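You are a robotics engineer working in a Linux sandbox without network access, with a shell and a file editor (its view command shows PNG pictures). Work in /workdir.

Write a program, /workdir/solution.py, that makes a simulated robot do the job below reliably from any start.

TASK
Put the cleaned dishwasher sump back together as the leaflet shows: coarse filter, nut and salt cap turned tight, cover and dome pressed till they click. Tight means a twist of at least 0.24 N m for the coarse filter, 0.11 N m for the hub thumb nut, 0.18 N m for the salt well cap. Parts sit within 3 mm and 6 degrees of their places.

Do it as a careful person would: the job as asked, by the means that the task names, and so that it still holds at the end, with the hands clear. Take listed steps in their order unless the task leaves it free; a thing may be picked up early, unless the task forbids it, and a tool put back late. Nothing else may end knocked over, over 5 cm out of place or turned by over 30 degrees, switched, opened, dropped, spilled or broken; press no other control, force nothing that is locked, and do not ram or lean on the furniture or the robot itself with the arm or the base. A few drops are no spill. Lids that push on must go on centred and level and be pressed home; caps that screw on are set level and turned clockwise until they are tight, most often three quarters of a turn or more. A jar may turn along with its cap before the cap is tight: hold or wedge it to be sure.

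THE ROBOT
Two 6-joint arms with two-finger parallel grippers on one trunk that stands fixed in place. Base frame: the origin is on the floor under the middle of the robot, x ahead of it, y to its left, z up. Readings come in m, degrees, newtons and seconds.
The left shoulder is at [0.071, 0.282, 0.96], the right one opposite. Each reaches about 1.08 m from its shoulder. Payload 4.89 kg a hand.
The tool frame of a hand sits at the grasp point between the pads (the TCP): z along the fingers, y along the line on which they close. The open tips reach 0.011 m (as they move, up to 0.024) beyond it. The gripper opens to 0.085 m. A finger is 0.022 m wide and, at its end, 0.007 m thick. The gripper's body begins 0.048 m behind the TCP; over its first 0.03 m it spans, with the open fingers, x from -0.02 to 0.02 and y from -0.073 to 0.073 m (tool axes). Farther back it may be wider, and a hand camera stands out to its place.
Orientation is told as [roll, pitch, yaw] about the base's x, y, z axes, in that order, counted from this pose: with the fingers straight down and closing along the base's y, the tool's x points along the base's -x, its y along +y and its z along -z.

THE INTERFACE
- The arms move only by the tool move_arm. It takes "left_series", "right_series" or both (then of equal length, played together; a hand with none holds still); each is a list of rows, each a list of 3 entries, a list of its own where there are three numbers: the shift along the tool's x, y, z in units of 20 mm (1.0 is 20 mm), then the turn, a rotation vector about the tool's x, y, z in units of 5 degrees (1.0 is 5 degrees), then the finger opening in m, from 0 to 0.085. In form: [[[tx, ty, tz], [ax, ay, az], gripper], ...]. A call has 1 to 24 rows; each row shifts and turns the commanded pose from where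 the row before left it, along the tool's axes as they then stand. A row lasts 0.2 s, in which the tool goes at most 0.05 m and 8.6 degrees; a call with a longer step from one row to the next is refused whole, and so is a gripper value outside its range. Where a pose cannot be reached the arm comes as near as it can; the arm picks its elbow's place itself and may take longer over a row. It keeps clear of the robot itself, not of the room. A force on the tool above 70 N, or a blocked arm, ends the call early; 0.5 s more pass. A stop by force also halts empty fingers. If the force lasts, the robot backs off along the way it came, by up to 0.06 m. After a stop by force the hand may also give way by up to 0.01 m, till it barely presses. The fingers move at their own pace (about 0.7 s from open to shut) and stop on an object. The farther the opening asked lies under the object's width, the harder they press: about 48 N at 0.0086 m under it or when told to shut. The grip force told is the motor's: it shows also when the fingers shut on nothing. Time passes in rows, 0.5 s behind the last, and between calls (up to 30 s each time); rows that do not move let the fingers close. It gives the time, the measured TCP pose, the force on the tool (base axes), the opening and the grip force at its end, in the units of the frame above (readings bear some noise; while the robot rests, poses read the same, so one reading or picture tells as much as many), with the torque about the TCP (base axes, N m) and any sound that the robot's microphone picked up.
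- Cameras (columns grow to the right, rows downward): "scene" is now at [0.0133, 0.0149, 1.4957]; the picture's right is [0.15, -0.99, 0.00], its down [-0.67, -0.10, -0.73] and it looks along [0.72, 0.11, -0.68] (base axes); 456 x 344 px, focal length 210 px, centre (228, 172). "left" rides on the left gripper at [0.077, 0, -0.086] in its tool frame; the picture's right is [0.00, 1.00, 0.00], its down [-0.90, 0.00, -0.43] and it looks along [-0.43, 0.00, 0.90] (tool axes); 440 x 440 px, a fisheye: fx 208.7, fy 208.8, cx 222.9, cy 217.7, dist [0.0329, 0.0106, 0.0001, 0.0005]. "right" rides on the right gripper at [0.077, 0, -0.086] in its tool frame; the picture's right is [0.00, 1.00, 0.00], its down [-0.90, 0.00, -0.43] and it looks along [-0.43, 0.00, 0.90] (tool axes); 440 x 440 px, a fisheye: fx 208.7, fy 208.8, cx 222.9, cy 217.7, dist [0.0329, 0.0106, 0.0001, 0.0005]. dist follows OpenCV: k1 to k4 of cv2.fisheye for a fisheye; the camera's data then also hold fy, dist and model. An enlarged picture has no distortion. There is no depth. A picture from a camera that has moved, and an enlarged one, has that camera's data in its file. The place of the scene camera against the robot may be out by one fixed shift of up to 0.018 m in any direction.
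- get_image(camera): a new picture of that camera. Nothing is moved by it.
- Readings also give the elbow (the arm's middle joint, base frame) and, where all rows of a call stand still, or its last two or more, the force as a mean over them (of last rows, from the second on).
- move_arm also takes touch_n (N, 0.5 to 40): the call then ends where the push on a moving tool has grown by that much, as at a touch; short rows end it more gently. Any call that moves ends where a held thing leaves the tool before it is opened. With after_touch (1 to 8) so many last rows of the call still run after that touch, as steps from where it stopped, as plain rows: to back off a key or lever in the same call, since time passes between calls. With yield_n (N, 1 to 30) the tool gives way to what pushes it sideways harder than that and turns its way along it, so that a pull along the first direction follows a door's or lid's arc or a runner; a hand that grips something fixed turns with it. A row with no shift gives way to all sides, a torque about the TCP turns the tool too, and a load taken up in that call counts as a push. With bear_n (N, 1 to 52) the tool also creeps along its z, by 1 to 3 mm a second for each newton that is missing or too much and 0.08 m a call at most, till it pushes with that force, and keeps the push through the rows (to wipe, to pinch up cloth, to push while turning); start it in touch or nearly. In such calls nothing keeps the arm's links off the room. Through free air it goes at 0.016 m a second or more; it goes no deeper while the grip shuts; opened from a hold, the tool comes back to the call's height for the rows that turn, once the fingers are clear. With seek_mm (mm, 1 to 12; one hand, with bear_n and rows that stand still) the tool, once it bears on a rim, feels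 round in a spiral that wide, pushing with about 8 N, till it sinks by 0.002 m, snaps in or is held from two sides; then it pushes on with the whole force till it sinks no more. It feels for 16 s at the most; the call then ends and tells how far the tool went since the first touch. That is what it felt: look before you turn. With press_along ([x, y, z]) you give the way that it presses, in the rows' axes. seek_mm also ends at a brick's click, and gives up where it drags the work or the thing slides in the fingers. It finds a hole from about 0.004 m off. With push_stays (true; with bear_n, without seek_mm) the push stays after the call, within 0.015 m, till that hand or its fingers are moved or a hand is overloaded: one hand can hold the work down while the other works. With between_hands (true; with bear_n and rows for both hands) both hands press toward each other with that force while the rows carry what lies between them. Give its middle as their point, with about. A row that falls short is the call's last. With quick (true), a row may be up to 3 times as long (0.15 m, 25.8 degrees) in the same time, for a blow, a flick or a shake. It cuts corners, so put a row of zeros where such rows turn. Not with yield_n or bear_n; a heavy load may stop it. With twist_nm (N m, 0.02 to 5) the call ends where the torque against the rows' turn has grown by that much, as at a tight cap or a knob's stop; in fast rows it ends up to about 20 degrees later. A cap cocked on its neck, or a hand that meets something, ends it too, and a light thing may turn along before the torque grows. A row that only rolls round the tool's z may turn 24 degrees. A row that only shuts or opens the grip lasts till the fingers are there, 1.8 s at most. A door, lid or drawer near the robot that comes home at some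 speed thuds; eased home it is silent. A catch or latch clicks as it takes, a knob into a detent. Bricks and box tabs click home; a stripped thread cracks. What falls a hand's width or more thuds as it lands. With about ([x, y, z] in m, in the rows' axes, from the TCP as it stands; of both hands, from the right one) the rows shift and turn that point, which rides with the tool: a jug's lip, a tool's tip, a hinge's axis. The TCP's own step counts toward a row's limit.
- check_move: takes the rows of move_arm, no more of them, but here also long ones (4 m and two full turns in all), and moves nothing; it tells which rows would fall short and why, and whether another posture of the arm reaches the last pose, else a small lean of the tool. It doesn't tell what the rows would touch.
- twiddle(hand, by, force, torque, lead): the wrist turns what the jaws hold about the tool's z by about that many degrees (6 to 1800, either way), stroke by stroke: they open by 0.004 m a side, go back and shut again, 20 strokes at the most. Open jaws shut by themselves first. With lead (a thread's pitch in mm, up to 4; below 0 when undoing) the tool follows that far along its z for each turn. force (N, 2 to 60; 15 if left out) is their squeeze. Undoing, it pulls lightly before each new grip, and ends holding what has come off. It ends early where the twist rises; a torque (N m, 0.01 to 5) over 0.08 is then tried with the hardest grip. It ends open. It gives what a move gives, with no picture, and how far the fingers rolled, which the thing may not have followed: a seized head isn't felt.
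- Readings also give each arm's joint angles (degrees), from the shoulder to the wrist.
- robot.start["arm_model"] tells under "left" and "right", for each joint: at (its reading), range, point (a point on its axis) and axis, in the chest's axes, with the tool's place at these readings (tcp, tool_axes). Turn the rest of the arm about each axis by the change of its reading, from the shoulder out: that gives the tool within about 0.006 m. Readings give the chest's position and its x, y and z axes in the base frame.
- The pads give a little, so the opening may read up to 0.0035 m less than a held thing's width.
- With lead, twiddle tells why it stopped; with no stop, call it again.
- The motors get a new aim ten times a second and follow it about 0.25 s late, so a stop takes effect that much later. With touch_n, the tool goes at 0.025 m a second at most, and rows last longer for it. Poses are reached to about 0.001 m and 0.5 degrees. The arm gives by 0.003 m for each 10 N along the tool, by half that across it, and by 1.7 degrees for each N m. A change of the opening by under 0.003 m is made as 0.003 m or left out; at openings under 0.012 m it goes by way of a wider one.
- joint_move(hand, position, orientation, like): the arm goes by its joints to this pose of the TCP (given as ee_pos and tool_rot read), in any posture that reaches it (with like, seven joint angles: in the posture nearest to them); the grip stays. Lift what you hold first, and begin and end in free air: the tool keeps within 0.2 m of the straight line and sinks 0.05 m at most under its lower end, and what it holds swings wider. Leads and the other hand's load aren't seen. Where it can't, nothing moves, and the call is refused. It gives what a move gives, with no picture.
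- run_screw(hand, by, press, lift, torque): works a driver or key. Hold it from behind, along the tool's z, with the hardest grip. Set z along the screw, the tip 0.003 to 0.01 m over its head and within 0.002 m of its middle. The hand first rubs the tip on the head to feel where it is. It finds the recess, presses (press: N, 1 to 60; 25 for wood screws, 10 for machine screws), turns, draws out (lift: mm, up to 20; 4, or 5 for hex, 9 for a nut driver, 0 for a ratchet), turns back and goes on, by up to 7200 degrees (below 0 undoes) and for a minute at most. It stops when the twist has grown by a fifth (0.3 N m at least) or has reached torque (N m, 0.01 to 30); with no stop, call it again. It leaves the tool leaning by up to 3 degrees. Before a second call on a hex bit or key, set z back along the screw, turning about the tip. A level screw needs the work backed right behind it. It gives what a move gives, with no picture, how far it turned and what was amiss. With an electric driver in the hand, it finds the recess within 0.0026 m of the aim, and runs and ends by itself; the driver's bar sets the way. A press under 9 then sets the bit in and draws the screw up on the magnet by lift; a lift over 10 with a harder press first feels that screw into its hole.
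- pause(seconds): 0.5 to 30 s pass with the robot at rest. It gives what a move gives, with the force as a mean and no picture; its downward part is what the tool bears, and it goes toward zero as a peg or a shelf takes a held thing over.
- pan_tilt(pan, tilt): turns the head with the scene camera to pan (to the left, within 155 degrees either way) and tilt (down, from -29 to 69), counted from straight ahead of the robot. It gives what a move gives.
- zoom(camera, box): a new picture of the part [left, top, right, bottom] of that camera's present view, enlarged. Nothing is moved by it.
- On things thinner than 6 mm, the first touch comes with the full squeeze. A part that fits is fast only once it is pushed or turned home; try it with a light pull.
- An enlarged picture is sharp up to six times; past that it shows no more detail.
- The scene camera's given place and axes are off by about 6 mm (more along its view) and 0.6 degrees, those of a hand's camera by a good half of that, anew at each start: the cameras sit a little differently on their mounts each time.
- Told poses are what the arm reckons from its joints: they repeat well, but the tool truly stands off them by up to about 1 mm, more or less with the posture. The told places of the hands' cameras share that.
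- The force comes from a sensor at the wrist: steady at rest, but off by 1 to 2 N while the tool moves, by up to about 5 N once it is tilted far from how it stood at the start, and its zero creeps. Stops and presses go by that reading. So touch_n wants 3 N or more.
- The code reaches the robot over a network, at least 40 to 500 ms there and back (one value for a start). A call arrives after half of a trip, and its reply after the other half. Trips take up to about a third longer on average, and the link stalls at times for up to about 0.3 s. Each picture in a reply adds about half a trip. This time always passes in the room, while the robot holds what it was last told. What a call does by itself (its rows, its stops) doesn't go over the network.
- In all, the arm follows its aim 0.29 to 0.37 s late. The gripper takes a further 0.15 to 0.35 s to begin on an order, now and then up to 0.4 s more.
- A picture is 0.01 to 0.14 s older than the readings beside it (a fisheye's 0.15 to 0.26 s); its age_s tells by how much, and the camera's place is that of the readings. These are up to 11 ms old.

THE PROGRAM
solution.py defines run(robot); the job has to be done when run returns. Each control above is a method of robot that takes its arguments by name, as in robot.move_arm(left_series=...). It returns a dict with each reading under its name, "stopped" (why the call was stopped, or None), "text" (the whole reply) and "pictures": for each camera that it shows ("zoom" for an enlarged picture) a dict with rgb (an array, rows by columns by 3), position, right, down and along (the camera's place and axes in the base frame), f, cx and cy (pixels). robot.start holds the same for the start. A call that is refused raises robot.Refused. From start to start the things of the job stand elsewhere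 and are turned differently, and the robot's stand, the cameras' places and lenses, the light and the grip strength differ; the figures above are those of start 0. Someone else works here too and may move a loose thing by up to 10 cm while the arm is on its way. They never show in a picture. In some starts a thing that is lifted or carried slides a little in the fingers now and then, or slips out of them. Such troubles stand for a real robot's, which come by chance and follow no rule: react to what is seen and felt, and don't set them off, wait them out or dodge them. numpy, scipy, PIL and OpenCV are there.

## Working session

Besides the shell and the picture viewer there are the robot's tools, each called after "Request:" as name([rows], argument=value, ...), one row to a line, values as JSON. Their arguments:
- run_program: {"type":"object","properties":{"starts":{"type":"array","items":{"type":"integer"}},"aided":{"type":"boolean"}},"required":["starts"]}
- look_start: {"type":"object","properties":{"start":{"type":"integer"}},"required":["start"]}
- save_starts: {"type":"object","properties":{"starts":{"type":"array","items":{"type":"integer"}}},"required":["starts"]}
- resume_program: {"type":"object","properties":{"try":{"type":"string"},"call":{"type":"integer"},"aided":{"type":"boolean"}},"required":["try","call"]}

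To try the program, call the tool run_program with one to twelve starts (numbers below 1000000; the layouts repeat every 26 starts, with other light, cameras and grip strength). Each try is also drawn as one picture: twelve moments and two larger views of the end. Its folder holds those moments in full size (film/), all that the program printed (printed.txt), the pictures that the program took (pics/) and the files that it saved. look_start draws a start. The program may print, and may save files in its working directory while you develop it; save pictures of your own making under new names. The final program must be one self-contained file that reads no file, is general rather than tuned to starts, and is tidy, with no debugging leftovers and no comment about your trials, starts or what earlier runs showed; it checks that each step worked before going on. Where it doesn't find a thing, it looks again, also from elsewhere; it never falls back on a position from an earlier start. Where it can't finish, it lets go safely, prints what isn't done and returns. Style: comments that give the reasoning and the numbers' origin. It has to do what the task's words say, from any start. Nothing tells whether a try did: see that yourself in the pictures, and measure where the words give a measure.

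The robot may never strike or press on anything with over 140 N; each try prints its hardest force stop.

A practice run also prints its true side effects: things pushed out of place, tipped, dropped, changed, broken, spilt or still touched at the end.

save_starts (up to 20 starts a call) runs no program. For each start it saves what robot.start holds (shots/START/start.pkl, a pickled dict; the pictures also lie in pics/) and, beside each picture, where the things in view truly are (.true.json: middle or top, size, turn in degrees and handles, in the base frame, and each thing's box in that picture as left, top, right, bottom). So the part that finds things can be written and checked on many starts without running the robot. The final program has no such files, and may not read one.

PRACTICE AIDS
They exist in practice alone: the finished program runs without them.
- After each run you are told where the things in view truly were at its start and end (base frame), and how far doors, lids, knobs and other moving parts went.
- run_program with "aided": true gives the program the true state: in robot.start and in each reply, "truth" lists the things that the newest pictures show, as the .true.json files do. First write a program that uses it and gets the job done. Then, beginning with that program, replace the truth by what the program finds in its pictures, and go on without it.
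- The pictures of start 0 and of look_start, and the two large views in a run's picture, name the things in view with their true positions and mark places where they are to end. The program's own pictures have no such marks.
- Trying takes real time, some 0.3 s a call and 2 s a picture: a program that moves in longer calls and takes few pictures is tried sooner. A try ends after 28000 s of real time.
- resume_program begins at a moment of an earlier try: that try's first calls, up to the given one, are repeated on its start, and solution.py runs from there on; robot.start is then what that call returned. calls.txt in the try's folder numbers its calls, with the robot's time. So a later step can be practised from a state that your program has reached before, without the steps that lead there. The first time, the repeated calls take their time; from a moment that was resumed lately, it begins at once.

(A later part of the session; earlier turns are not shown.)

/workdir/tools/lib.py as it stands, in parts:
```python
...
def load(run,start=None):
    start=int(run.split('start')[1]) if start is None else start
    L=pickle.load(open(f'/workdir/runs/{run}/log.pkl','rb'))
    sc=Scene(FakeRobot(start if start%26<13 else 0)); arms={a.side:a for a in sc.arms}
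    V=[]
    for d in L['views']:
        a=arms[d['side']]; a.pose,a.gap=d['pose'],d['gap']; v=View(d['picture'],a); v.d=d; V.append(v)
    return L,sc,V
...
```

```bash
cd /workdir; cat src/g_grasps.py src/h_job.py
```

```text
# -------------------------------------------------------------------- grasps

PLAY = 5 * MM       # each open finger stays this far from the part
SQUEEZE = 4 * MM    # an opening this far under a part's width presses with about 19 N
# Far things can only be reached with a leaning tool, and lying ones are taken from the side.
PITCHES = [0, 180] + [sign * pitch for pitch in (8, 16, 24, 32, 42, 52, 65, 83, 100, 115, 130, 150) for sign in (1, -1)]
BITES = (2.5, 3.5, 5, 6.5, 8, 10)   # mm that the fingertips reach past the near end of the held face
GOOD_ENOUGH = 6.0   # the cost of a carry up to which no regrasp is looked for


@dataclass
class Grasp:
    tool: np.ndarray    # the tool's pose in the part's frame
    width: float
    cost: float
    play: float = PLAY


def grasps_of(part):
    """All ways to hold a part in which only the pads touch it. Long contacts and upright tools cost least."""
    grasps = []
    for rank, grip in enumerate(part.grips):
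        width, band = grip.width * MM, grip.z1 - grip.z0
        tip, hand = tip_reach(width), hand_spheres(width + 2 * MM, PLAY - MM)
        contact = np.linspace((*grip.at, grip.z0), (*grip.at, grip.z1), 40) * MM
        for spin, pitch, bite in itertools.product(grip.spins, PITCHES, BITES):
            angle = math.radians(pitch)
            near = grip.z0 + band * (0.5 + np.clip(math.cos(angle), -0.5, 0.5))
            # A leaning pad holds with its lower corner, so that this corner need not reach deep.
            tool = shift(*np.array([*grip.at, near]) * MM) @ turn("z", spin) @ FINGERS_DOWN @ turn("y", pitch) \
                @ shift(4 * MM * math.sin(2 * angle), 0, bite * MM - tip)
            x, _, z = apply(inverse(tool), contact).T
            length = band * np.mean((np.abs(x) < 9.5 * MM) & (z < tip))
            if length > 2.2 and np.min(part.shape.distance(apply(tool, hand[:, :3])) - hand[:, 3]) > -0.5 * MM:
                lean = min(abs(pitch), 45) / (12 if part.soft else 30)
                grasps.append(Grasp(tool, width, 6 / length + 3 / bite + lean ** 2 + rank))
    return grasps


def pushes_on(part):
    """Poses for pressing a part home: shut fingers on a lid's middle, or a finger on each side of the seal."""
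    width, top = 2 * 25.4 * MM * part.soft, part.shape.high[2]
    return [Grasp(shift(z=top) @ FINGERS_DOWN @ turn("y", pitch) @ shift(9 * MM * np.sign(pitch), 0, -tip_reach(width)),
                  width, (pitch / 12) ** 2, play=0) for pitch in PITCHES if abs(pitch) < 35]


class Site:
    """A place for a part, with what it costs each arm to come down onto it by each grasp and at each spin."""

    def __init__(self, scene, part, pose, grasps, low=0.0, entry=0.0):
        self.pose, self.grasps, self.low, self.entry = pose, grasps, low, entry
        bottom = apply(pose, part.shape.edges[:, 0])[:, 2].min()
        clutter = scene.clutter.pose[2, 3] + scene.clutter.shape.high[2]
        self.top = max(clutter + TRAVEL_MARGIN + 2 * MM - bottom, entry + 15 * MM, low + 25 * MM)
        self.tools = pose @ part.spins @ np.array([grasp.tool for grasp in grasps])[:, None]
        self.things = scene.in_way_of_hand(part)
        self.costs = {arm: self.rate(arm, self.tools, grasps) for arm in scene.arms if arm.calibrated}

    def rate(self, arm, tools, grasps):
        """Infinite where the arm does not reach or the hand would touch something, and higher near those limits."""
        levels = [level for level in self.low + np.array([0, 8, 20, 45]) * MM if level < self.top] + [self.top]
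        joints, reachable = arm.linkage.solve(np.array([raised(tools, level) for level in levels]), arm.posture)
        spare = np.minimum(joints - JOINT_LOW, JOINT_HIGH - joints).min((0, -1))
        cost = 1.5 * ramp(spare, 15, 0) + np.abs(joints[0, ..., 5]) / 400 + 2 * (1 + tools[..., 2, 2])
        cost[~reachable.all(0) | (tools[..., 2, 2] > -0.25)] = np.inf
        room = np.full(cost.shape, np.inf)
        for width, play in {(grasp.width, grasp.play) for grasp in grasps}:
            alike = np.array([grasp.width == width for grasp in grasps])[:, None]
            for level in joints:
                alive = alike & np.isfinite(cost) & (room > 0.3 * MM)
                if alive.any():
                    room[alive] = np.minimum(room[alive], arm.clearance(level[alive], hand_spheres(width, play),
                                                                        self.things, reach=5 * MM))
        return np.where(room > 0.3 * MM, cost + 1.5 * ramp(room, 4 * MM, 0) ** 2, np.inf)

    def best_tool(self, arm, index):
        return self.tools[index, np.argmin(self.costs[arm][index])]


@dataclass
class Carry:
    cost: float
    arm: Arm
    index: int      # of the grasp
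    start: Site
    end: Site


def best_carry(start, end):
    """The cheapest arm and grasp that work at both sites."""
    carries = []
    for arm in start.costs:
        costs = start.costs[arm].min(1) + end.costs[arm].min(1) + [grasp.cost for grasp in start.grasps]
        carries.append(Carry(costs.min() + 0.2 * arm.parked, arm, int(costs.argmin()), start, end))
    return min(carries, key=lambda carry: carry.cost)


def free_spots(scene, part):
    """Well spread points on the board with room for the part and the fingers, those near the robot first."""
    size = np.linalg.norm(part.shape.high[:2]) if not part.round else part.shape.radius
    spots = combine(scene.board.pose, grid(0.195 - min(size, 0.05), 0.385 - min(size, 0.05), 0.01))[:, :3, 3]
    room = np.min([thing.distance(spots + [0, 0, 4 * MM], 0.2) for thing in scene.solid_things(part)], 0)
    cost = spots[:, 0] + 0.3 * np.linalg.norm(spots - part.centre(), axis=1) - 3 * np.minimum(room, size + 0.04)
    cost[room < min(size + 0.012, 0.055)] = np.inf
    while np.isfinite(cost).any():
        spot = spots[cost.argmin()]
        cost[np.linalg.norm(spots - spot, axis=1) < 0.09] = np.inf
        yield spot


def stops_for(scene, part):
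    """Poses in which the part can be set down for a new grasp. Lying ones come last, as round parts may roll."""
    spots = list(itertools.islice(free_spots(scene, part), 8))
    yaws = turn("z", heading(scene.board.pose) + np.arange(0, 360 / (1 if part.round else len(part.spins)), 45))
    ways = [np.eye(4)[None] if part.round else yaws]
    if part.round and tilt(part.pose) > 45:
        ways.append(combine(yaws, turn("y", part.lying)))
    others = scene.solid_things(part)
    for attitudes in ways:
        for spot in spots:
            for pose in scene.resting(part, spot[None], attitudes):
                outline = apply(pose, part.shape.edges[:, 0])
                on_board = np.all(scene.support(outline[::7]) > scene.board.pose[2, 3] - MM)
                if on_board and min(thing.distance(outline, 0.02).min() for thing in others) > 8 * MM:
                    yield pose


def plan_carry(scene, part, grasps):
    """The next carry on the part's way: to its seat if one grasp will do, else to a stop from which one will."""
    start = Site(scene, part, part.pose, grasps)
    seat = Site(scene, part, scene.pan.pose @ part.seat, grasps, part.short, part.entry)
    first = best_carry(start, seat)
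    total, reached, leading_on = first.cost, [], []
    regrasp = 3.0   # the cost of setting a part down and looking at it again
    for pose in itertools.islice(stops_for(scene, part), 48):
        if total < GOOD_ENOUGH + len(reached):
            break
        stop = Site(scene, part, pose, grasps)
        there, onward = best_carry(start, stop), best_carry(stop, seat)
        ways = [(there.cost + onward.cost + regrasp, there)]
        if not np.isfinite(total):
            ways += [(a.cost + best_carry(a.end, stop).cost + onward.cost + 2 * regrasp, a) for a in reached]
            ways += [(there.cost + best_carry(stop, b.start).cost + b.cost + 2 * regrasp, there) for b in leading_on]
        total, first = min(ways + [(total, first)], key=lambda way: way[0])
        reached += [there] * bool(np.isfinite(there.cost))
        leading_on += [onward] * bool(np.isfinite(onward.cost))
    if not np.isfinite(total):
        raise Trouble(f"no grasp brings the {part.name} to its seat")
    return first


# ----------------------------------------------------------------------- job

STEPS_PER_PART = 12
GRIPS_PER_THREAD = 40


class Job:
    """Takes each part to its seat and fastens it; what is seen after one step decides the next."""

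    def __init__(self, robot):
        self.scene = Scene(robot)

    def prepare(self):
        scene, (right, left) = self.scene, self.scene.arms
        scene.find_board(scene.find_pan() + scene.calibrate(right, 6))
        scene.find_screen()
        scene.calibrate(left, 5)
        scene.find_parts()

    def seat_of(self, part):
        return self.scene.pan.pose @ part.seat

    def misfit(self, part):
        """How far the part is beside its seat and above it, and by how many degrees it leans or is turned."""
        seat = self.seat_of(part)
        away = part.centre() - part.centre(seat)
        turned = 0 if part.round else min(abs(wrap(heading(part.pose) - heading(pose))) for pose in seat @ part.spins)
        return np.linalg.norm(away[:2]), away[2], max(tilt(part.pose), turned)

    def install(self, part):
        grasps, reason = grasps_of(part), "it does not stay in its seat"
        for _ in range(STEPS_PER_PART):
            try:
                self.scene.locate(part)
                beside, above, degrees = self.misfit(part)
                # The seats leave about 2 mm of play sideways; a part that is not down in its seat stands 3 mm too high.
                if beside < 3 * MM and abs(above) < 2.2 * MM and degrees < 4.5 and part.fast:
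                    part.seated = True
                    return
                if part.soft and beside < 6 * MM and degrees < 35 and above < part.entry:
                    self.push_down(part)
                elif part.click and beside < 3 * MM and degrees < 8 and above < part.short + 3 * MM:
                    self.press(part)
                elif part.twist and beside < 3 * MM and degrees < 5 and above < part.short + 3 * MM:
                    self.screw(part, grasps)
                else:
                    self.carry(part, plan_carry(self.scene, part, grasps))
            except Trouble as trouble:
                reason = trouble
                self.let_go()
        raise Trouble(f"{part.name}: {reason}")

    # ---- carrying

    def carry(self, part, carry):
        arm, grasp = carry.arm, carry.start.grasps[carry.index]
        part.fast = not (part.click or part.twist)
        taken_at = self.pick(arm, part, grasp, carry.start.best_tool(arm, carry.index), carry.start.top)
        try:
            self.put(arm, part, grasp, carry.end.best_tool(arm, carry.index), carry.end)
        except Trouble:
            if self.holds(arm, grasp):
                self.put(arm, part, grasp, taken_at, carry.start)
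            raise

    @staticmethod
    def holds(arm, grasp):
        """Empty fingers go to the opening asked; a rigid part stops them at its width."""
        return arm.held is not None and abs(arm.gap - grasp.width) < 2.8 * MM and arm.squeeze > 5

    def pick(self, arm, part, grasp, tool, top):
        """Returns the tool pose at which the part was taken."""
        arm.opening = min(grasp.width + 2 * PLAY, 0.085)
        arm.travel(raised(tool, top))
        if arm.feel(raised(tool, 25 * MM), 4) > 3 * MM:
            raise Trouble(f"something is in the way to the {part.name}")
        # Someone may have moved it meanwhile, and this hand's own camera tells best where the fingers must go.
        view = arm.zoom(part.centre(), part.shape.radius + 0.012, rest=2)
        seen = fit(part, part.pose, [view], uncertainty(2, 0.3, 1, 2), others=self.scene.solid_things(part))
        moved = part.centre(seen.pose) - part.centre()
        if seen.quality < 0.8 * FOUND or np.linalg.norm(moved) > 4 * MM:
            raise Trouble(f"the {part.name} is no longer where it was")
        part.pose, tool = shift(*moved) @ part.pose, shift(*moved) @ tool
        arm.settle(raised(tool, 20 * MM))
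        if arm.feel(tool, 4, step=0.003) > 2 * MM:
            raise Trouble(f"the fingers do not get round the {part.name}")
        arm.settle(tool)
        arm.set_opening(0 if part.soft else grasp.width - SQUEEZE)
        arm.held, arm.in_hand = part, inverse(grasp.tool)
        if self.holds(arm, grasp):
            arm.move(raised(tool, 10 * MM), step=0.004)
        if not self.holds(arm, grasp) or arm.move(raised(tool, top), step=0.012) or not self.holds(arm, grasp):
            raise Trouble(f"the {part.name} is not in the fingers")
        return tool

    def look_in_hand(self, arm, grasp):
        """Updates how the part sits in the fingers. The pads fix it sideways, but it can slide and swing between them."""
        part, tip = arm.held, np.array([[0, 0, tip_reach(grasp.width) - 3 * MM]])
        pose = arm.pose @ arm.in_hand
        view = arm.zoom(part.centre(pose), min(part.shape.radius + 0.012, 0.11), rest=2)
        pivot, axes = apply(arm.pose, tip)[0], arm.pose[:3, [2, 0, 1]]

        def prior(*spreads):
            to_pivot = np.eye(6)
            to_pivot[:3, 3:] = np.cross(np.eye(3), pivot - pose[:3, 3]).T
            return to_pivot.T @ uncertainty(*spreads, axes) @ to_pivot

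        still = fit(part, pose, [view], prior(0.7, 0.7, 0.7, 0.7))
        along, down, swing = np.meshgrid(np.arange(-12, 13, 3) * MM, np.arange(-3, 13, 3) * MM, np.arange(-60, 61, 6))
        slides = combine(arm.pose @ shift(*tip[0]), shift(along, 0, down) @ turn("y", swing), shift(*-tip[0]) @ arm.in_hand)
        slid = best_fit(part, [pose] + search(part, slides, [view], 3 * MM, keep=2, lean=0.5), [view], prior(4, 1, 3, 15))
        seen = slid if slid.quality > still.quality + 0.22 else still
        if seen.quality < 0.7 * FOUND:
            raise Trouble(f"the {part.name} is not to be made out in the fingers")
        part.pose, arm.in_hand = seen.pose, inverse(arm.pose) @ seen.pose

    def aim(self, arm, grasp, goal, site):
        """The tool pose that puts the held part at the goal. A round one is spun as suits the arm."""
        part = arm.held
        spins = np.arange(-30, 31, 7.5) if part.round else np.zeros(1)
        if part.round:
            spins = spins + heading(inverse(goal) @ arm.pose @ arm.in_hand)
        tools = goal @ turn("z", spins) @ inverse(arm.in_hand)
        costs = site.rate(arm, tools[None], [grasp])[0] + np.abs(spins - spins.mean()) / 10
        if not np.isfinite(costs.min()):
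            raise Trouble(f"the {part.name} has slid too far in the fingers")
        return tools[costs.argmin()]

    def put(self, arm, part, grasp, tool, site):
        scene, goal = self.scene, tool @ inverse(grasp.tool)
        on_pan = inverse(scene.pan.pose) @ goal
        arm.travel(raised(tool, site.top))
        for attempt in range(3):
            if site.entry:
                self.check_pan(arm, part)
                goal = scene.pan.pose @ on_pan
            if not self.holds(arm, grasp):
                raise Trouble(f"the {part.name} has slipped out of the fingers")
            self.look_in_hand(arm, grasp)
            tool = self.aim(arm, grasp, goal, site)
            arm.move(raised(tool, site.top))
            arm.settle(raised(tool, site.top))
            weight = arm.force[2]
            short = self.lower(arm, tool, site)
            if short > site.low + 2 * MM and attempt > 0 and not part.soft:
                arm.rest(3, seek_mm=4, **arm.pressing(8))
                arm.unload(weight)
                short = self.lower(arm, frame(arm.pose[:3, :3], [*arm.pose[:2, 3], tool[2, 3]]), site)
            if short < site.low + 2 * MM or not site.entry:
                break
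            arm.move(raised(arm.pose, site.top - short), step=0.01)
        else:
            raise Trouble(f"the {part.name} does not go into its seat")
        arm.unload(weight)
        arm.held = None
        arm.set_opening(grasp.width + 2 * PLAY)
        if site.entry and not (part.click or part.twist):
            part.pose = goal
        arm.move(raised(arm.pose, 10 * MM), step=0.004)
        arm.move(raised(tool, site.top), step=0.012)

    @staticmethod
    def lower(arm, tool, site):
        """Goes down till it touches, slowly from where that may happen. Returns the height left."""
        near = raised(tool, site.entry + 5 * MM)
        if arm.pose[2, 3] < near[2, 3] or arm.feel(near) < 2 * MM:
            # The arm gives by 1.5 mm before it feels 5 N.
            arm.feel(raised(tool, -4 * MM), step=0.002)
        return arm.pose[2, 3] - tool[2, 3]

    def check_pan(self, arm, part):
        """Looks at the pan from over the part's seat, as the errors of this posture then cancel.

        Chance fits reach a quality of 0.4, so a view that the hand or its load spoils needs backing from another.
        """
        scene = self.scene
        if not scene.refresh_pan(arm.zoom(self.seat_of(part)[:3, 3], 0.12), 0.44):
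            over_seat = inverse(scene.pan.pose) @ arm.pose
            scene.locate_pan(arm)
            arm.travel(scene.pan.pose @ over_seat)
            scene.refresh_pan(arm.zoom(self.seat_of(part)[:3, 3], 0.12), 0.3)

    def let_go(self):
        """After trouble: sets down whatever is still held, and lifts the hands clear."""
        for arm in self.scene.arms:
            if arm.parked:
                continue
            if arm.held and arm.squeeze > 5 and arm.gap > 3 * MM:
                weight = arm.force[2]
                arm.feel(raised(arm.pose, self.scene.board.pose[2, 3] - arm.pose[2, 3]), 4, step=0.003)
                arm.unload(weight)
            if arm.held:
                arm.held = None
                arm.set_opening(arm.gap + 2 * PLAY)
            height = self.scene.board.pose[2, 3] + 0.11 - arm.pose[2, 3]
            if height > 0:
                arm.feel(raised(arm.pose, height), 10)

    # ---- fastening

    def reach_over(self, part, height):
        """Brings the fingers over a part that stands that high in its seat. Returns the arm and its pushing pose."""
        site = Site(self.scene, part, self.seat_of(part), pushes_on(part), entry=height)
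        costs = {arm: site.costs[arm].min(1) + [push.cost for push in site.grasps] + 0.5 * arm.parked for arm in site.costs}
        arm = min(costs, key=lambda a: costs[a].min())
        if not np.isfinite(costs[arm].min()):
            raise Trouble(f"no finger reaches the {part.name}")
        index, before = costs[arm].argmin(), self.scene.pan.pose
        arm.opening = site.grasps[index].width
        arm.travel(raised(site.best_tool(arm, index), site.top))
        self.check_pan(arm, part)
        tool = self.scene.pan.pose @ inverse(before) @ site.best_tool(arm, index)
        arm.settle(raised(tool, site.top))
        return arm, tool, site

    def push_down(self, part):
        arm, tool, site = self.reach_over(part, part.entry + 10 * MM)
        arm.feel(raised(tool, 0.5 * MM), step=0.003)
        arm.move(raised(tool, site.top), step=0.01)
        part.pose = self.seat_of(part)

    def press(self, part):
        """Push fits take up to 45 N; the push grows only till the click is heard."""
        arm, tool, site = self.reach_over(part, part.entry)
        self.lower(arm, tool, site)
        for newtons in (15, 28, 40, 50):
            heard = len(arm.sounds)
            arm.rest(8, **arm.pressing(newtons))
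            if len(arm.sounds) > heard:
                break
        part.fast = True
        arm.move(raised(tool, site.top), step=0.01)
        part.pose = self.seat_of(part)

    def best_stroke(self, part, grasps):
        """Arm, grasp, first spin and arc (degrees) for turning the part clockwise in long strokes."""
        grasps = [grasp for grasp in grasps if grasp.tool[2, 2] < -0.7]
        site = Site(self.scene, part, self.seat_of(part), grasps, entry=part.short)
        count, strokes = len(part.spins), []
        for arm, costs in site.costs.items():
            for length in range(2, count * 2 // 3):
                worst = np.max([np.roll(costs, i, 1) for i in range(length + 1)], 0)
                total = worst + np.array([grasp.cost for grasp in grasps])[:, None] + 16 / length + 0.2 * arm.parked
                index, first = np.unravel_index(total.argmin(), total.shape)
                strokes.append((total.min(), arm, grasps[index], first * 360 / count, length * 360 / count))
        cost, *stroke = min(strokes, key=lambda s: s[0])
        if not np.isfinite(cost):
            raise Trouble(f"no hand can turn the {part.name}")
        return (*stroke, site.top)

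    def screw(self, part, grasps):
        """Turns the part about its own axis: in long strokes till it is snug, then in small steps till it is tight.

        The wrist's zero wanders with the pose, so the twist is measured against the open hand in the same place.
        """
        arm, grasp, first, arc, top = self.best_stroke(part, grasps)
        wanted = 1.25 * part.twist + 0.05   # the reading scatters by 0.03 N m
        height, turned, snug = max(self.misfit(part)[1], 0), 0.0, False

        def tool_at(spin, above):
            return self.seat_of(part) @ shift(z=above) @ turn("z", first - spin) @ grasp.tool

        def progress():
            return (first - heading(inverse(self.seat_of(part)) @ arm.pose @ inverse(grasp.tool)) + 30) % 360 - 30

        def twist():
            lever = arm.pose[:3, 3] - self.seat_of(part)[:3, 3]
            return arm.torque[2] + np.cross(lever, arm.force)[2]

        arm.opening = grasp.width + 2 * PLAY
        arm.travel(raised(tool_at(0, 0), top))
        self.check_pan(arm, part)
        arm.settle(raised(tool_at(0, 0), top))
        if arm.feel(tool_at(0, height), 4) > 2 * MM:
            raise Trouble(f"the fingers do not get round the {part.name}")
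        for _ in range(GRIPS_PER_THREAD):
            if progress() > arc - 10:
                arm.follow(tool_at(np.linspace(progress(), 0, math.ceil(progress() / 7.5) + 1)[1:], height), rest=1)
            begun = progress()
            arm.settle(tool_at(begun, height))
            arm.rest(2)
            free, weight, loads = twist(), arm.force[2], [-np.inf]
            arm.set_opening(grasp.width - SQUEEZE)
            if abs(arm.gap - grasp.width) > 2.8 * MM:
                raise Trouble(f"the {part.name} is not in the fingers")
            gripped = arm.pose[2, 3]
            if snug:
                while min(loads[-2:]) < free + wanted and len(loads) < 11 and progress() < arc:
                    arm.follow([tool_at(progress() + 2.5, arm.pose[2, 3] - tool_at(0, 0)[2, 3])], rest=3)
                    loads.append(twist())
            else:
                spins = np.linspace(begun, arc, math.ceil((arc - begun) / 5) + 1)[1:]
                snug = bool(arm.follow(tool_at(spins, height), rest=1, twist_nm=0.15, **arm.pressing(4)))
            turned += progress() - begun
            arm.unload(weight)
            height = max(height + arm.pose[2, 3] - gripped, 0)
            arm.set_opening(grasp.width + 2 * PLAY)
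            if len(loads) > 1:
                part.fast = min(loads[-2:]) - twist() > wanted
                snug = loads[-1] - twist() > 0.5 * part.twist
            if part.fast or turned > 1500:
                break
        arm.move(raised(arm.pose, top), step=0.01)
        part.pose = self.seat_of(part)
```

```bash
cd /workdir; cat dev/log.py dev/t_job.py mk tools/ed.py tools/lib.py tools/tr.py tools/mv.py tools/sv.py
```

```text
# ======== development harness ========
import pickle, time, traceback
np.set_printoptions(precision=2, suppress=True, linewidth=170)
VIEWS=[]; TRUTH={}; TAG=['']; CALLS=[0]; SC=[None]; NOW=[0]
_init=View.__init__
def _vi(self,picture,arm):
    _init(self,picture,arm); self.n=len(VIEWS); sc=arm.scene
    VIEWS.append(dict(picture=picture,side=arm.side,pose=arm.pose,gap=arm.gap,mount=arm.mount,cast=arm.cast,tag=TAG[0],truth=dict(TRUTH),call=CALLS[0],
        pan=sc.pan.pose,parts={p.name:(p.pose,p.seated) for p in sc.parts},held=arm.held and arm.held.name,in_hand=arm.in_hand))
View.__init__=_vi
CAP=[2200,1400,3000]; T0=time.time()
class Spy:
    def __init__(s,robot):
        s._r=robot; s.start=robot.start; s.Refused=robot.Refused; s.note(robot.start)
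    def note(s,reply):
        t=reply.get('truth') or []
        if isinstance(t,dict): t=t.get('things',[])
        for x in t: TRUTH[x['name']]=x
        NOW[0]=reply.get('time_s',NOW[0])
    def __getattr__(s,name):
        f=getattr(s._r,name)
        def g(**k):
            if NOW[0]>CAP[0] or CALLS[0]>CAP[1] or time.time()-T0>CAP[2]: raise RuntimeError('dev cap')
            r=f(**k); CALLS[0]+=1; s.note(r)
            side='left' if ('left_series' in k or k.get('hand')=='left') else 'right'
            extra=[l for l in r['text'].splitlines() if not l.startswith(('left_','right_','time_s','chest','head pan','truth','elbow'))]
            if name!='zoom':
                _print(CALLS[0],name,side,len(k.get(side+'_series',[])),{a:b for a,b in k.items() if not a.endswith('series') and a!='press_along'},'pos',r.get(side+'_ee_pos'),'rot',r.get(side+'_tool_rot'),'j',r.get(side+'_joint angles'),'F',r.get(side+'_contact_force'),'M',r.get(side+'_ft_torque'),'gap',r.get(side+'_finger_gap'),r.get(side+'_finger_force'),r.get('stopped') or '',' | '.join(extra)[:400],file=CL,flush=True)
            return r
        return g
TN={'spray arm':'short spray arm'}
def true_of(part): return TRUTH.get(TN.get(part.name,part.name))
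def pp(p): return 'None' if p is None else f"{p[:3,3]*1e3} yaw {heading(p):.1f} tilt {tilt(p):.1f}"
_print=print
OUT=open('trace.txt','w'); CL=open('moves.txt','w')
def say(*a):
    _print(f'[{CALLS[0]} {NOW[0]:.0f}s v{len(VIEWS)} c{time.process_time():.0f}]',*a,file=OUT,flush=True)
def dump(sc):
    pickle.dump(dict(views=VIEWS,pan=sc.pan.pose,board=sc.board.pose,truth=TRUTH,mounts={a.side:a.mount for a in sc.arms},casts={a.side:a.cast for a in sc.arms}),open('log.pkl','wb'))
_ti=Trouble.__init__
def _tr(self,*a):
    _ti(self,*a); say('TROUBLE',*a); NT[0]+=1
    if NT[0]>MAXT[0] or time.time()-T0>MAXT[1]: raise RuntimeError('dev abort')
NT=[0]; MAXT=[7,2400]; T0=time.time()
Trouble.__init__=_tr
def wrapm(cls,name,post=None,pre=None):
    f=getattr(cls,name)
    def g(self,*a,**k):
        old=TAG[0]; TAG[0]=name+':'+next((x.name for x in a if isinstance(x,Part)),old.split(':')[-1])
        if pre: pre(self,*a,**k)
        try: r=f(self,*a,**k)
        finally: TAG[0]=old
        if post: post(self,r,*a,**k)
        return r
    setattr(cls,name,g)
def terr(part):
    t=true_of(part)
    return '' if t is None or part.pose is None else f" truth-err {(part.centre()-t['centre'])*1e3} ttilt {t['tilt']}"
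FITS=[]
_fit=fit
def fit(thing,*a,**k):
    r=_fit(thing,*a,**k); FITS.append((thing.name,round(float(r.quality),2))); return r
def fq():
    r=[q for _,q in FITS][-14:]; FITS.clear(); return r
def gdesc(g):
    z=g.tool[:3,2]; return f"pitch {angle_between(z,-UP):.0f} w{g.width*1e3:.0f} c{g.cost:.1f} tipz {(g.tool[:3,3]+z*tip_reach(g.width))[2]*1e3:.1f}"
def mis(p):
    b,a,d=JOB[0].misfit(p); return f"beside {b*1e3:.1f} above {a*1e3:.1f} deg {d:.1f}"
JOB=[None]
wrapm(Scene,'calibrate',lambda s,r,arm,n:say(arm.side,'mount',offset(np.eye(4),arm.mount)*1e3,'pan',pp(s.pan.pose)))
wrapm(Scene,'find_screen',lambda s,r:say('screen',pp(inverse(s.board.pose)@s.screen.pose)))
wrapm(Scene,'find_parts',lambda s,r:[say('  found',p.name,pp(p.pose),terr(p)) for p in s.parts+[s.holder]])
wrapm(Scene,'survey'); wrapm(Scene,'locate_pan'); wrapm(Job,'check_pan')
wrapm(Scene,'inspect',lambda s,r,p:say('inspect',p.name,r,pp(p.pose),terr(p),mis(p) if s.over_pan(p.centre()) else '',fq()),lambda *a:fq())
wrapm(Scene,'refresh_pan',lambda s,r,v,q:say('  pan',r,pp(s.pan.pose),fq()),lambda *a:fq())
wrapm(Job,'install',None,lambda s,p:say('=====',p.name))
wrapm(Job,'carry',None,lambda s,p,c:say('carry',c.arm.side,f'{c.cost:.1f}',gdesc(c.start.grasps[c.index]),'seat' if c.end.entry else pp(c.end.pose)))
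wrapm(Job,'pick',lambda s,r,arm,p,g,t,top:say('  picked, corrected by',(r[:3,3]-t[:3,3])*1e3,'gap',arm.gap,arm.squeeze,fq()),lambda *a:fq())
wrapm(Job,'look_in_hand',lambda s,r,arm,g:say('  in hand',(arm.in_hand[:3,3]-inverse(g.tool)[:3,3])*1e3,np.degrees(offset(inverse(g.tool),arm.in_hand)[3:]),terr(arm.held),fq()),lambda *a:fq())
wrapm(Job,'put'); wrapm(Job,'let_go'); wrapm(Job,'push_down',None,lambda s,p:say('push down'))
wrapm(Job,'press',lambda s,r,p:say('pressed',[a.sounds for a in s.scene.arms]))
wrapm(Job,'screw',lambda s,r,p,g:say('screwed',p.fast))
wrapm(Job,'best_stroke',lambda s,r,p,g:say('stroke',r[0].side,gdesc(r[1]),r[2:4]))
_lower=Job.lower
def _lw(arm,tool,site):
    r=_lower(arm,tool,site); say(f'  lowered, short {r*1e3:.1f} F',arm.force); return r
Job.lower=staticmethod(_lw)
STEPS_PER_PART=5; MAXT[0]=14
def run(robot):
    job=JOB[0]=Job(Spy(robot)); sc=job.scene
    try:
        job.prepare()
        for p in sc.parts:
            try: job.install(p)
            except Trouble: _print('FAILED',p.name); p.seated=p.pose is not None and sc.over_pan(p.centre())
        for a in sc.arms: sc.park(a)
        say('ALL DONE')
    except Exception: say(traceback.format_exc()); _print('FAILED')
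    finally: dump(sc)
#!/bin/bash
cd /workdir; cat src/[a-z]_*.py dev/log.py dev/$1.py > solution.py; python -m py_compile solution.py
def sub(path,old,new,count=1):
    s=open('/workdir/'+path).read()
    assert s.count(old)>=1,(path,old[:60])
    assert count==0 or s.count(old)==count,(path,old[:60],s.count(old))
    open('/workdir/'+path,'w').write(s.replace(old,new))
def cut(path,start,end,new):
    s=open('/workdir/'+path).read()
    i=s.index(start); j=len(s) if end is None else s.index(end,i)
    open('/workdir/'+path,'w').write(s[:i]+new+s[j:])
import pickle,sys,time,glob,json
exec(''.join(open(f).read() for f in sorted(glob.glob('/workdir/src/[a-z]_*.py'))))
np.set_printoptions(precision=2,suppress=True,linewidth=170)
class FakeRobot:
    def __init__(s,start): s.start=pickle.load(open(f'/workdir/shots/{start%26}/start.pkl','rb'))
def load(run,start=None):
    start=int(run.split('start')[1]) if start is None else start
    L=pickle.load(open(f'/workdir/runs/{run}/log.pkl','rb'))
    sc=Scene(FakeRobot(start if start%26<13 else 0)); arms={a.side:a for a in sc.arms}
    V=[]
    for d in L['views']:
        a=arms[d['side']]; a.pose,a.gap=d['pose'],d['gap']; v=View(d['picture'],a); v.d=d; V.append(v)
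    return L,sc,V
def draw(view,items,scale=1.0,tag=''):
    im=view.rgb[:,:,::-1].astype(float); im=np.clip((im/np.percentile(im,99.5))**0.8*255,0,255).astype(np.uint8).copy()
    im=cv2.resize(im,None,fx=scale,fy=scale,interpolation=cv2.INTER_CUBIC if scale>1 else cv2.INTER_AREA)
    for thing,pose in items:
        if pose is None: continue
        eye=view.camera[:3,3]; p,t,w=thing.shape.outline(apply(inverse(pose),eye[None])); p=apply(pose,p[0]); ok=w[0]>0
        ok[ok]=~hidden(p[ok],eye,[Thing('',thing.shape,pose)])
        for u,v in (view.project(p[ok])+0.5)*scale-0.5:
            if abs(u)<5000 and abs(v)<5000: cv2.circle(im,(int(u*16),int(v*16)),10,(0,0,255),-1,cv2.LINE_AA,4)
    cv2.putText(im,str(tag),(5,18),0,0.55,(0,255,255),2)
    return im
def mont(T,cols,name='a'):
    h=max(t.shape[0] for t in T); w=max(t.shape[1] for t in T)
    T=[cv2.copyMakeBorder(t,0,h-t.shape[0],0,w-t.shape[1],0) for t in T]
    while len(T)%cols: T.append(T[0]*0)
    cv2.imwrite(f'/workdir/view/{name}.png',np.vstack([np.hstack(T[i:i+cols]) for i in range(0,len(T),cols)]))
def pp(p): return f"{p[:3,3]*1e3} yaw {heading(p):.2f} tilt {tilt(p):.2f}"
TN={'spray arm':'short spray arm'}
def prep(run):
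    L,sc,V=load(run)
    for a in sc.arms: a.mount=L['mounts'][a.side]; a.cast=L['casts'][a.side]; a.calibrated=True
    sc.pan.pose=L['pan']; sc.screen.pose=L['board']@SCREEN_NEAR; sc.set_board(shift(*L['board'][:2,3],L['pan'][2,3])@turn('z',heading(L['board'])))
    return L,sc,V
RUNS=['015_start26','015_start31','015_start36','015_start37','020_start38']
import sys,re
run=sys.argv[1]; a=sys.argv[2] if len(sys.argv)>2 else ''; n=int(sys.argv[3]) if len(sys.argv)>3 else 999; w=int(sys.argv[4]) if len(sys.argv)>4 else 150
on=not a; k=0
for l in open(f'/workdir/runs/{run}/trace.txt'):
    if a and a in l: on=True
    if not on: continue
    l=re.sub(r' c\d+\]',']',l.rstrip()); l=re.sub(r'(\d\.\d)\d+(?=[ \]])(?![^\[]*,)',r'\1',l); l=re.sub(r' +',' ',l).replace('[ ','[').replace('truth-err','te').replace('np.float64','')
    print(l[:w]); k+=1
    if k>=n: break
import sys,re
run=sys.argv[1]; sel=set()
for a in sys.argv[2].split(','):
    b=a.split('-'); sel|=set(range(int(b[0]),int(b[-1])+1))
w=int(sys.argv[3]) if len(sys.argv)>3 else 170
for l in open(f'/workdir/runs/{run}/moves.txt'):
    if int(l.split()[0]) in sel:
        l=re.sub(r" j \[.*?\]","",l); l=re.sub(r"(left|right) joints allow[^|]*\|?","",l); l=l.replace('move_arm ','').replace("'",'').replace(', ',' ').replace('{} ','')
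        l=re.sub(r'stopped in row (\d+) \(\w+ hand\)',r'STOP\1',l); l=re.sub(r'the force on the tool changed by as much as was asked.*?(\||$)','touch ',l); l=re.sub(r'hardest press.*','',l)
        l=re.sub(r'pos \[(.*?)\]',lambda m:'['+' '.join(f'{float(x)*1e3:.1f}' for x in m[1].split())+']',l)
        print(l.rstrip()[:w])
# show views: sv.py RUN part i j k ...   (draws the part where the program thought it was)
exec(open('/workdir/tools/lib.py').read())
L,sc,V=prep(sys.argv[1]); T=[]
names=sys.argv[2].split(',')
idx=[int(a) for a in sys.argv[3:]]
for i in idx:
    v=V[i]; d=v.d; items=[]
    for p in sc.parts:
        if any(n in p.name for n in names if n):
            items.append((p, d['pose']@d['in_hand'] if d['held']==p.name else d['parts'][p.name][0]))
    if 'pan' in names: items.append((sc.pan,d['pan']))
    T.append(draw(v,items,(360 if len(idx)>4 else 500)/max(v.rgb.shape[:2]),f"{i} {d['tag']}"))
mont(T,3 if len(idx)>4 else 2)
```

```bash
cd /workdir; cat > tools/pm.py <<'E'
import pickle,sys,numpy as np
np.set_printoptions(precision=1,suppress=True)
for run in sys.argv[1:]:
    L=pickle.load(open(f'/workdir/runs/{run}/log.pkl','rb')); last=None
    print(run)
    for i,d in enumerate(L['views']):
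        t=[x for n,x in d['truth'].items() if 'pan' in n]
        if not t: continue
        t=t[0]; cur=(tuple(t['centre']),t.get('turn',t.get('yaw')))
        if cur!=last: print('  ',i,d['call'],d['tag'],cur); last=cur
E
python tools/pm.py 025_start0 025_start4 025_start5 025_start7 025_start8 025_start9; python - <<'E'
import pickle
L=pickle.load(open('/workdir/runs/025_start8/log.pkl','rb'))
for n,x in L['truth'].items(): print(x)
E
```

```text
025_start0
   0 2  ((0.894, 0.091, 0.812), 86.0)
   167 815 check_pan:spray arm ((0.895, 0.091, 0.812), 86.0)
025_start4
   0 2  ((0.847, 0.13, 0.812), -90.0)
   63 238 inspect:coarse filter ((0.846, 0.13, 0.812), -90.0)
   107 510 inspect:salt well cap ((0.845, 0.129, 0.812), -90.0)
025_start5
   0 2  ((0.894, 0.097, 0.812), -90.0)
025_start7
   0 2  ((0.847, 0.03, 0.812), -90.0)
   59 199 inspect:coarse filter ((0.848, 0.031, 0.812), -90.0)
025_start8
   0 2  ((0.847, 0.03, 0.812), -90.0)
   78 326 inspect:coarse filter ((0.852, 0.029, 0.812), -90.0)
   81 346 inspect:coarse filter ((0.851, 0.03, 0.812), -90.0)
   125 612 inspect:salt well cap ((0.85, 0.03, 0.812), -90.0)
   214 965 check_pan:hub thumb nut ((0.866, 0.029, 0.829), -91.0)
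025_start9
   0 2  ((0.897, 0.13, 0.812), -90.0)
{'name': 'sump pan', 'centre': [0.889, 0.025, 0.812], 'size': [0.3, 0.244, 0.127], 'yaw': -93.0, 'tilt': 0, 'foot_top_z': [0.749, 0.876]}
{'name': 'check valve', 'centre': [0.835, 0.113, 0.785], 'size': [0.023, 0.023, 0.021], 'yaw': -113.0, 'tilt': 0, 'foot_top_z': [0.775, 0.796]}
{'name': 'sump sieve', 'centre': [0.833, 0.078, 0.815], 'size': [0.158, 0.098, 0.024], 'yaw': -93.0, 'tilt': 0, 'foot_top_z': [0.803, 0.827]}
{'name': 'fine filter', 'centre': [0.832, 0.046, 0.79], 'size': [0.051, 0.051, 0.066], 'yaw': 56.0, 'tilt': 0, 'foot_top_z': [0.757, 0.823]}
{'name': 'bearing ring', 'centre': [0.922, 0.023, 0.843], 'size': [0.032, 0.032, 0.008], 'yaw': -131.0, 'tilt': 0, 'foot_top_z': [0.839, 0.847]}
{'name': 'short spray arm', 'centre': [0.921, 0.023, 0.855], 'size': [0.224, 0.04, 0.016], 'yaw': 86.0, 'tilt': 0, 'foot_top_z': [0.847, 0.863]}
{'name': 'float', 'centre': [0.931, -0.078, 0.817], 'size': [0.03, 0.03, 0.016], 'yaw': 142.0, 'tilt': 0, 'foot_top_z': [0.809, 0.825]}
{'name': 'salt seal', 'centre': [0.764, -0.212, 0.753], 'size': [0.058, 0.058, 0.008], 'yaw': -107.0, 'tilt': 0, 'foot_top_z': [0.749, 0.757]}
{'name': 'feed pipe', 'centre': [0.954, 0.147, 0.851], 'size': [0.024, 0.024, 0.07], 'yaw': -157.0, 'tilt': 32, 'foot_top_z': [0.813, 0.888]}
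{'name': 'pump cover', 'centre': [0.835, 0.113, 0.793], 'size': [0.039, 0.039, 0.016], 'yaw': -106.0, 'tilt': 0, 'foot_top_z': [0.785, 0.801]}
{'name': 'coarse filter', 'centre': [0.831, 0.046, 0.81], 'size': [0.053, 0.053, 0.07], 'yaw': 51.0, 'tilt': 0, 'foot_top_z': [0.775, 0.845]}
{'name': 'hub thumb nut', 'centre': [0.922, 0.023, 0.879], 'size': [0.032, 0.032, 0.018], 'yaw': 151.0, 'tilt': 0, 'foot_top_z': [0.87, 0.888]}
{'name': 'float dome', 'centre': [0.931, -0.077, 0.824], 'size': [0.044, 0.044, 0.029], 'yaw': -4.0, 'tilt': 0, 'foot_top_z': [0.809, 0.838]}
{'name': 'salt well cap', 'centre': [0.822, -0.066, 0.826], 'size': [0.058, 0.058, 0.019], 'yaw': -143.0, 'tilt': 0, 'foot_top_z': [0.817, 0.836]}
{'name': 'sump board', 'centre': [0.82, 0.029, 0.75], 'size': [0.8, 0.41, 0.021], 'yaw': -90.0, 'tilt': 0, 'foot_top_z': [0.74, 0.761]}
{'name': 'sump leaflet', 'centre': [1.172, -0.028, 0.873], 'size': [0.42, 0.193, 0.265], 'yaw': -82.0, 'tilt': 0, 'foot_top_z': [0.74, 1.005]}
{'name': 'circuit board', 'centre': [0.915, 0.03, 0.584], 'size': [0.316, 0.06, 0.02], 'yaw': -90.0, 'tilt': 0, 'foot_top_z': [0.574, 0.594]}
```

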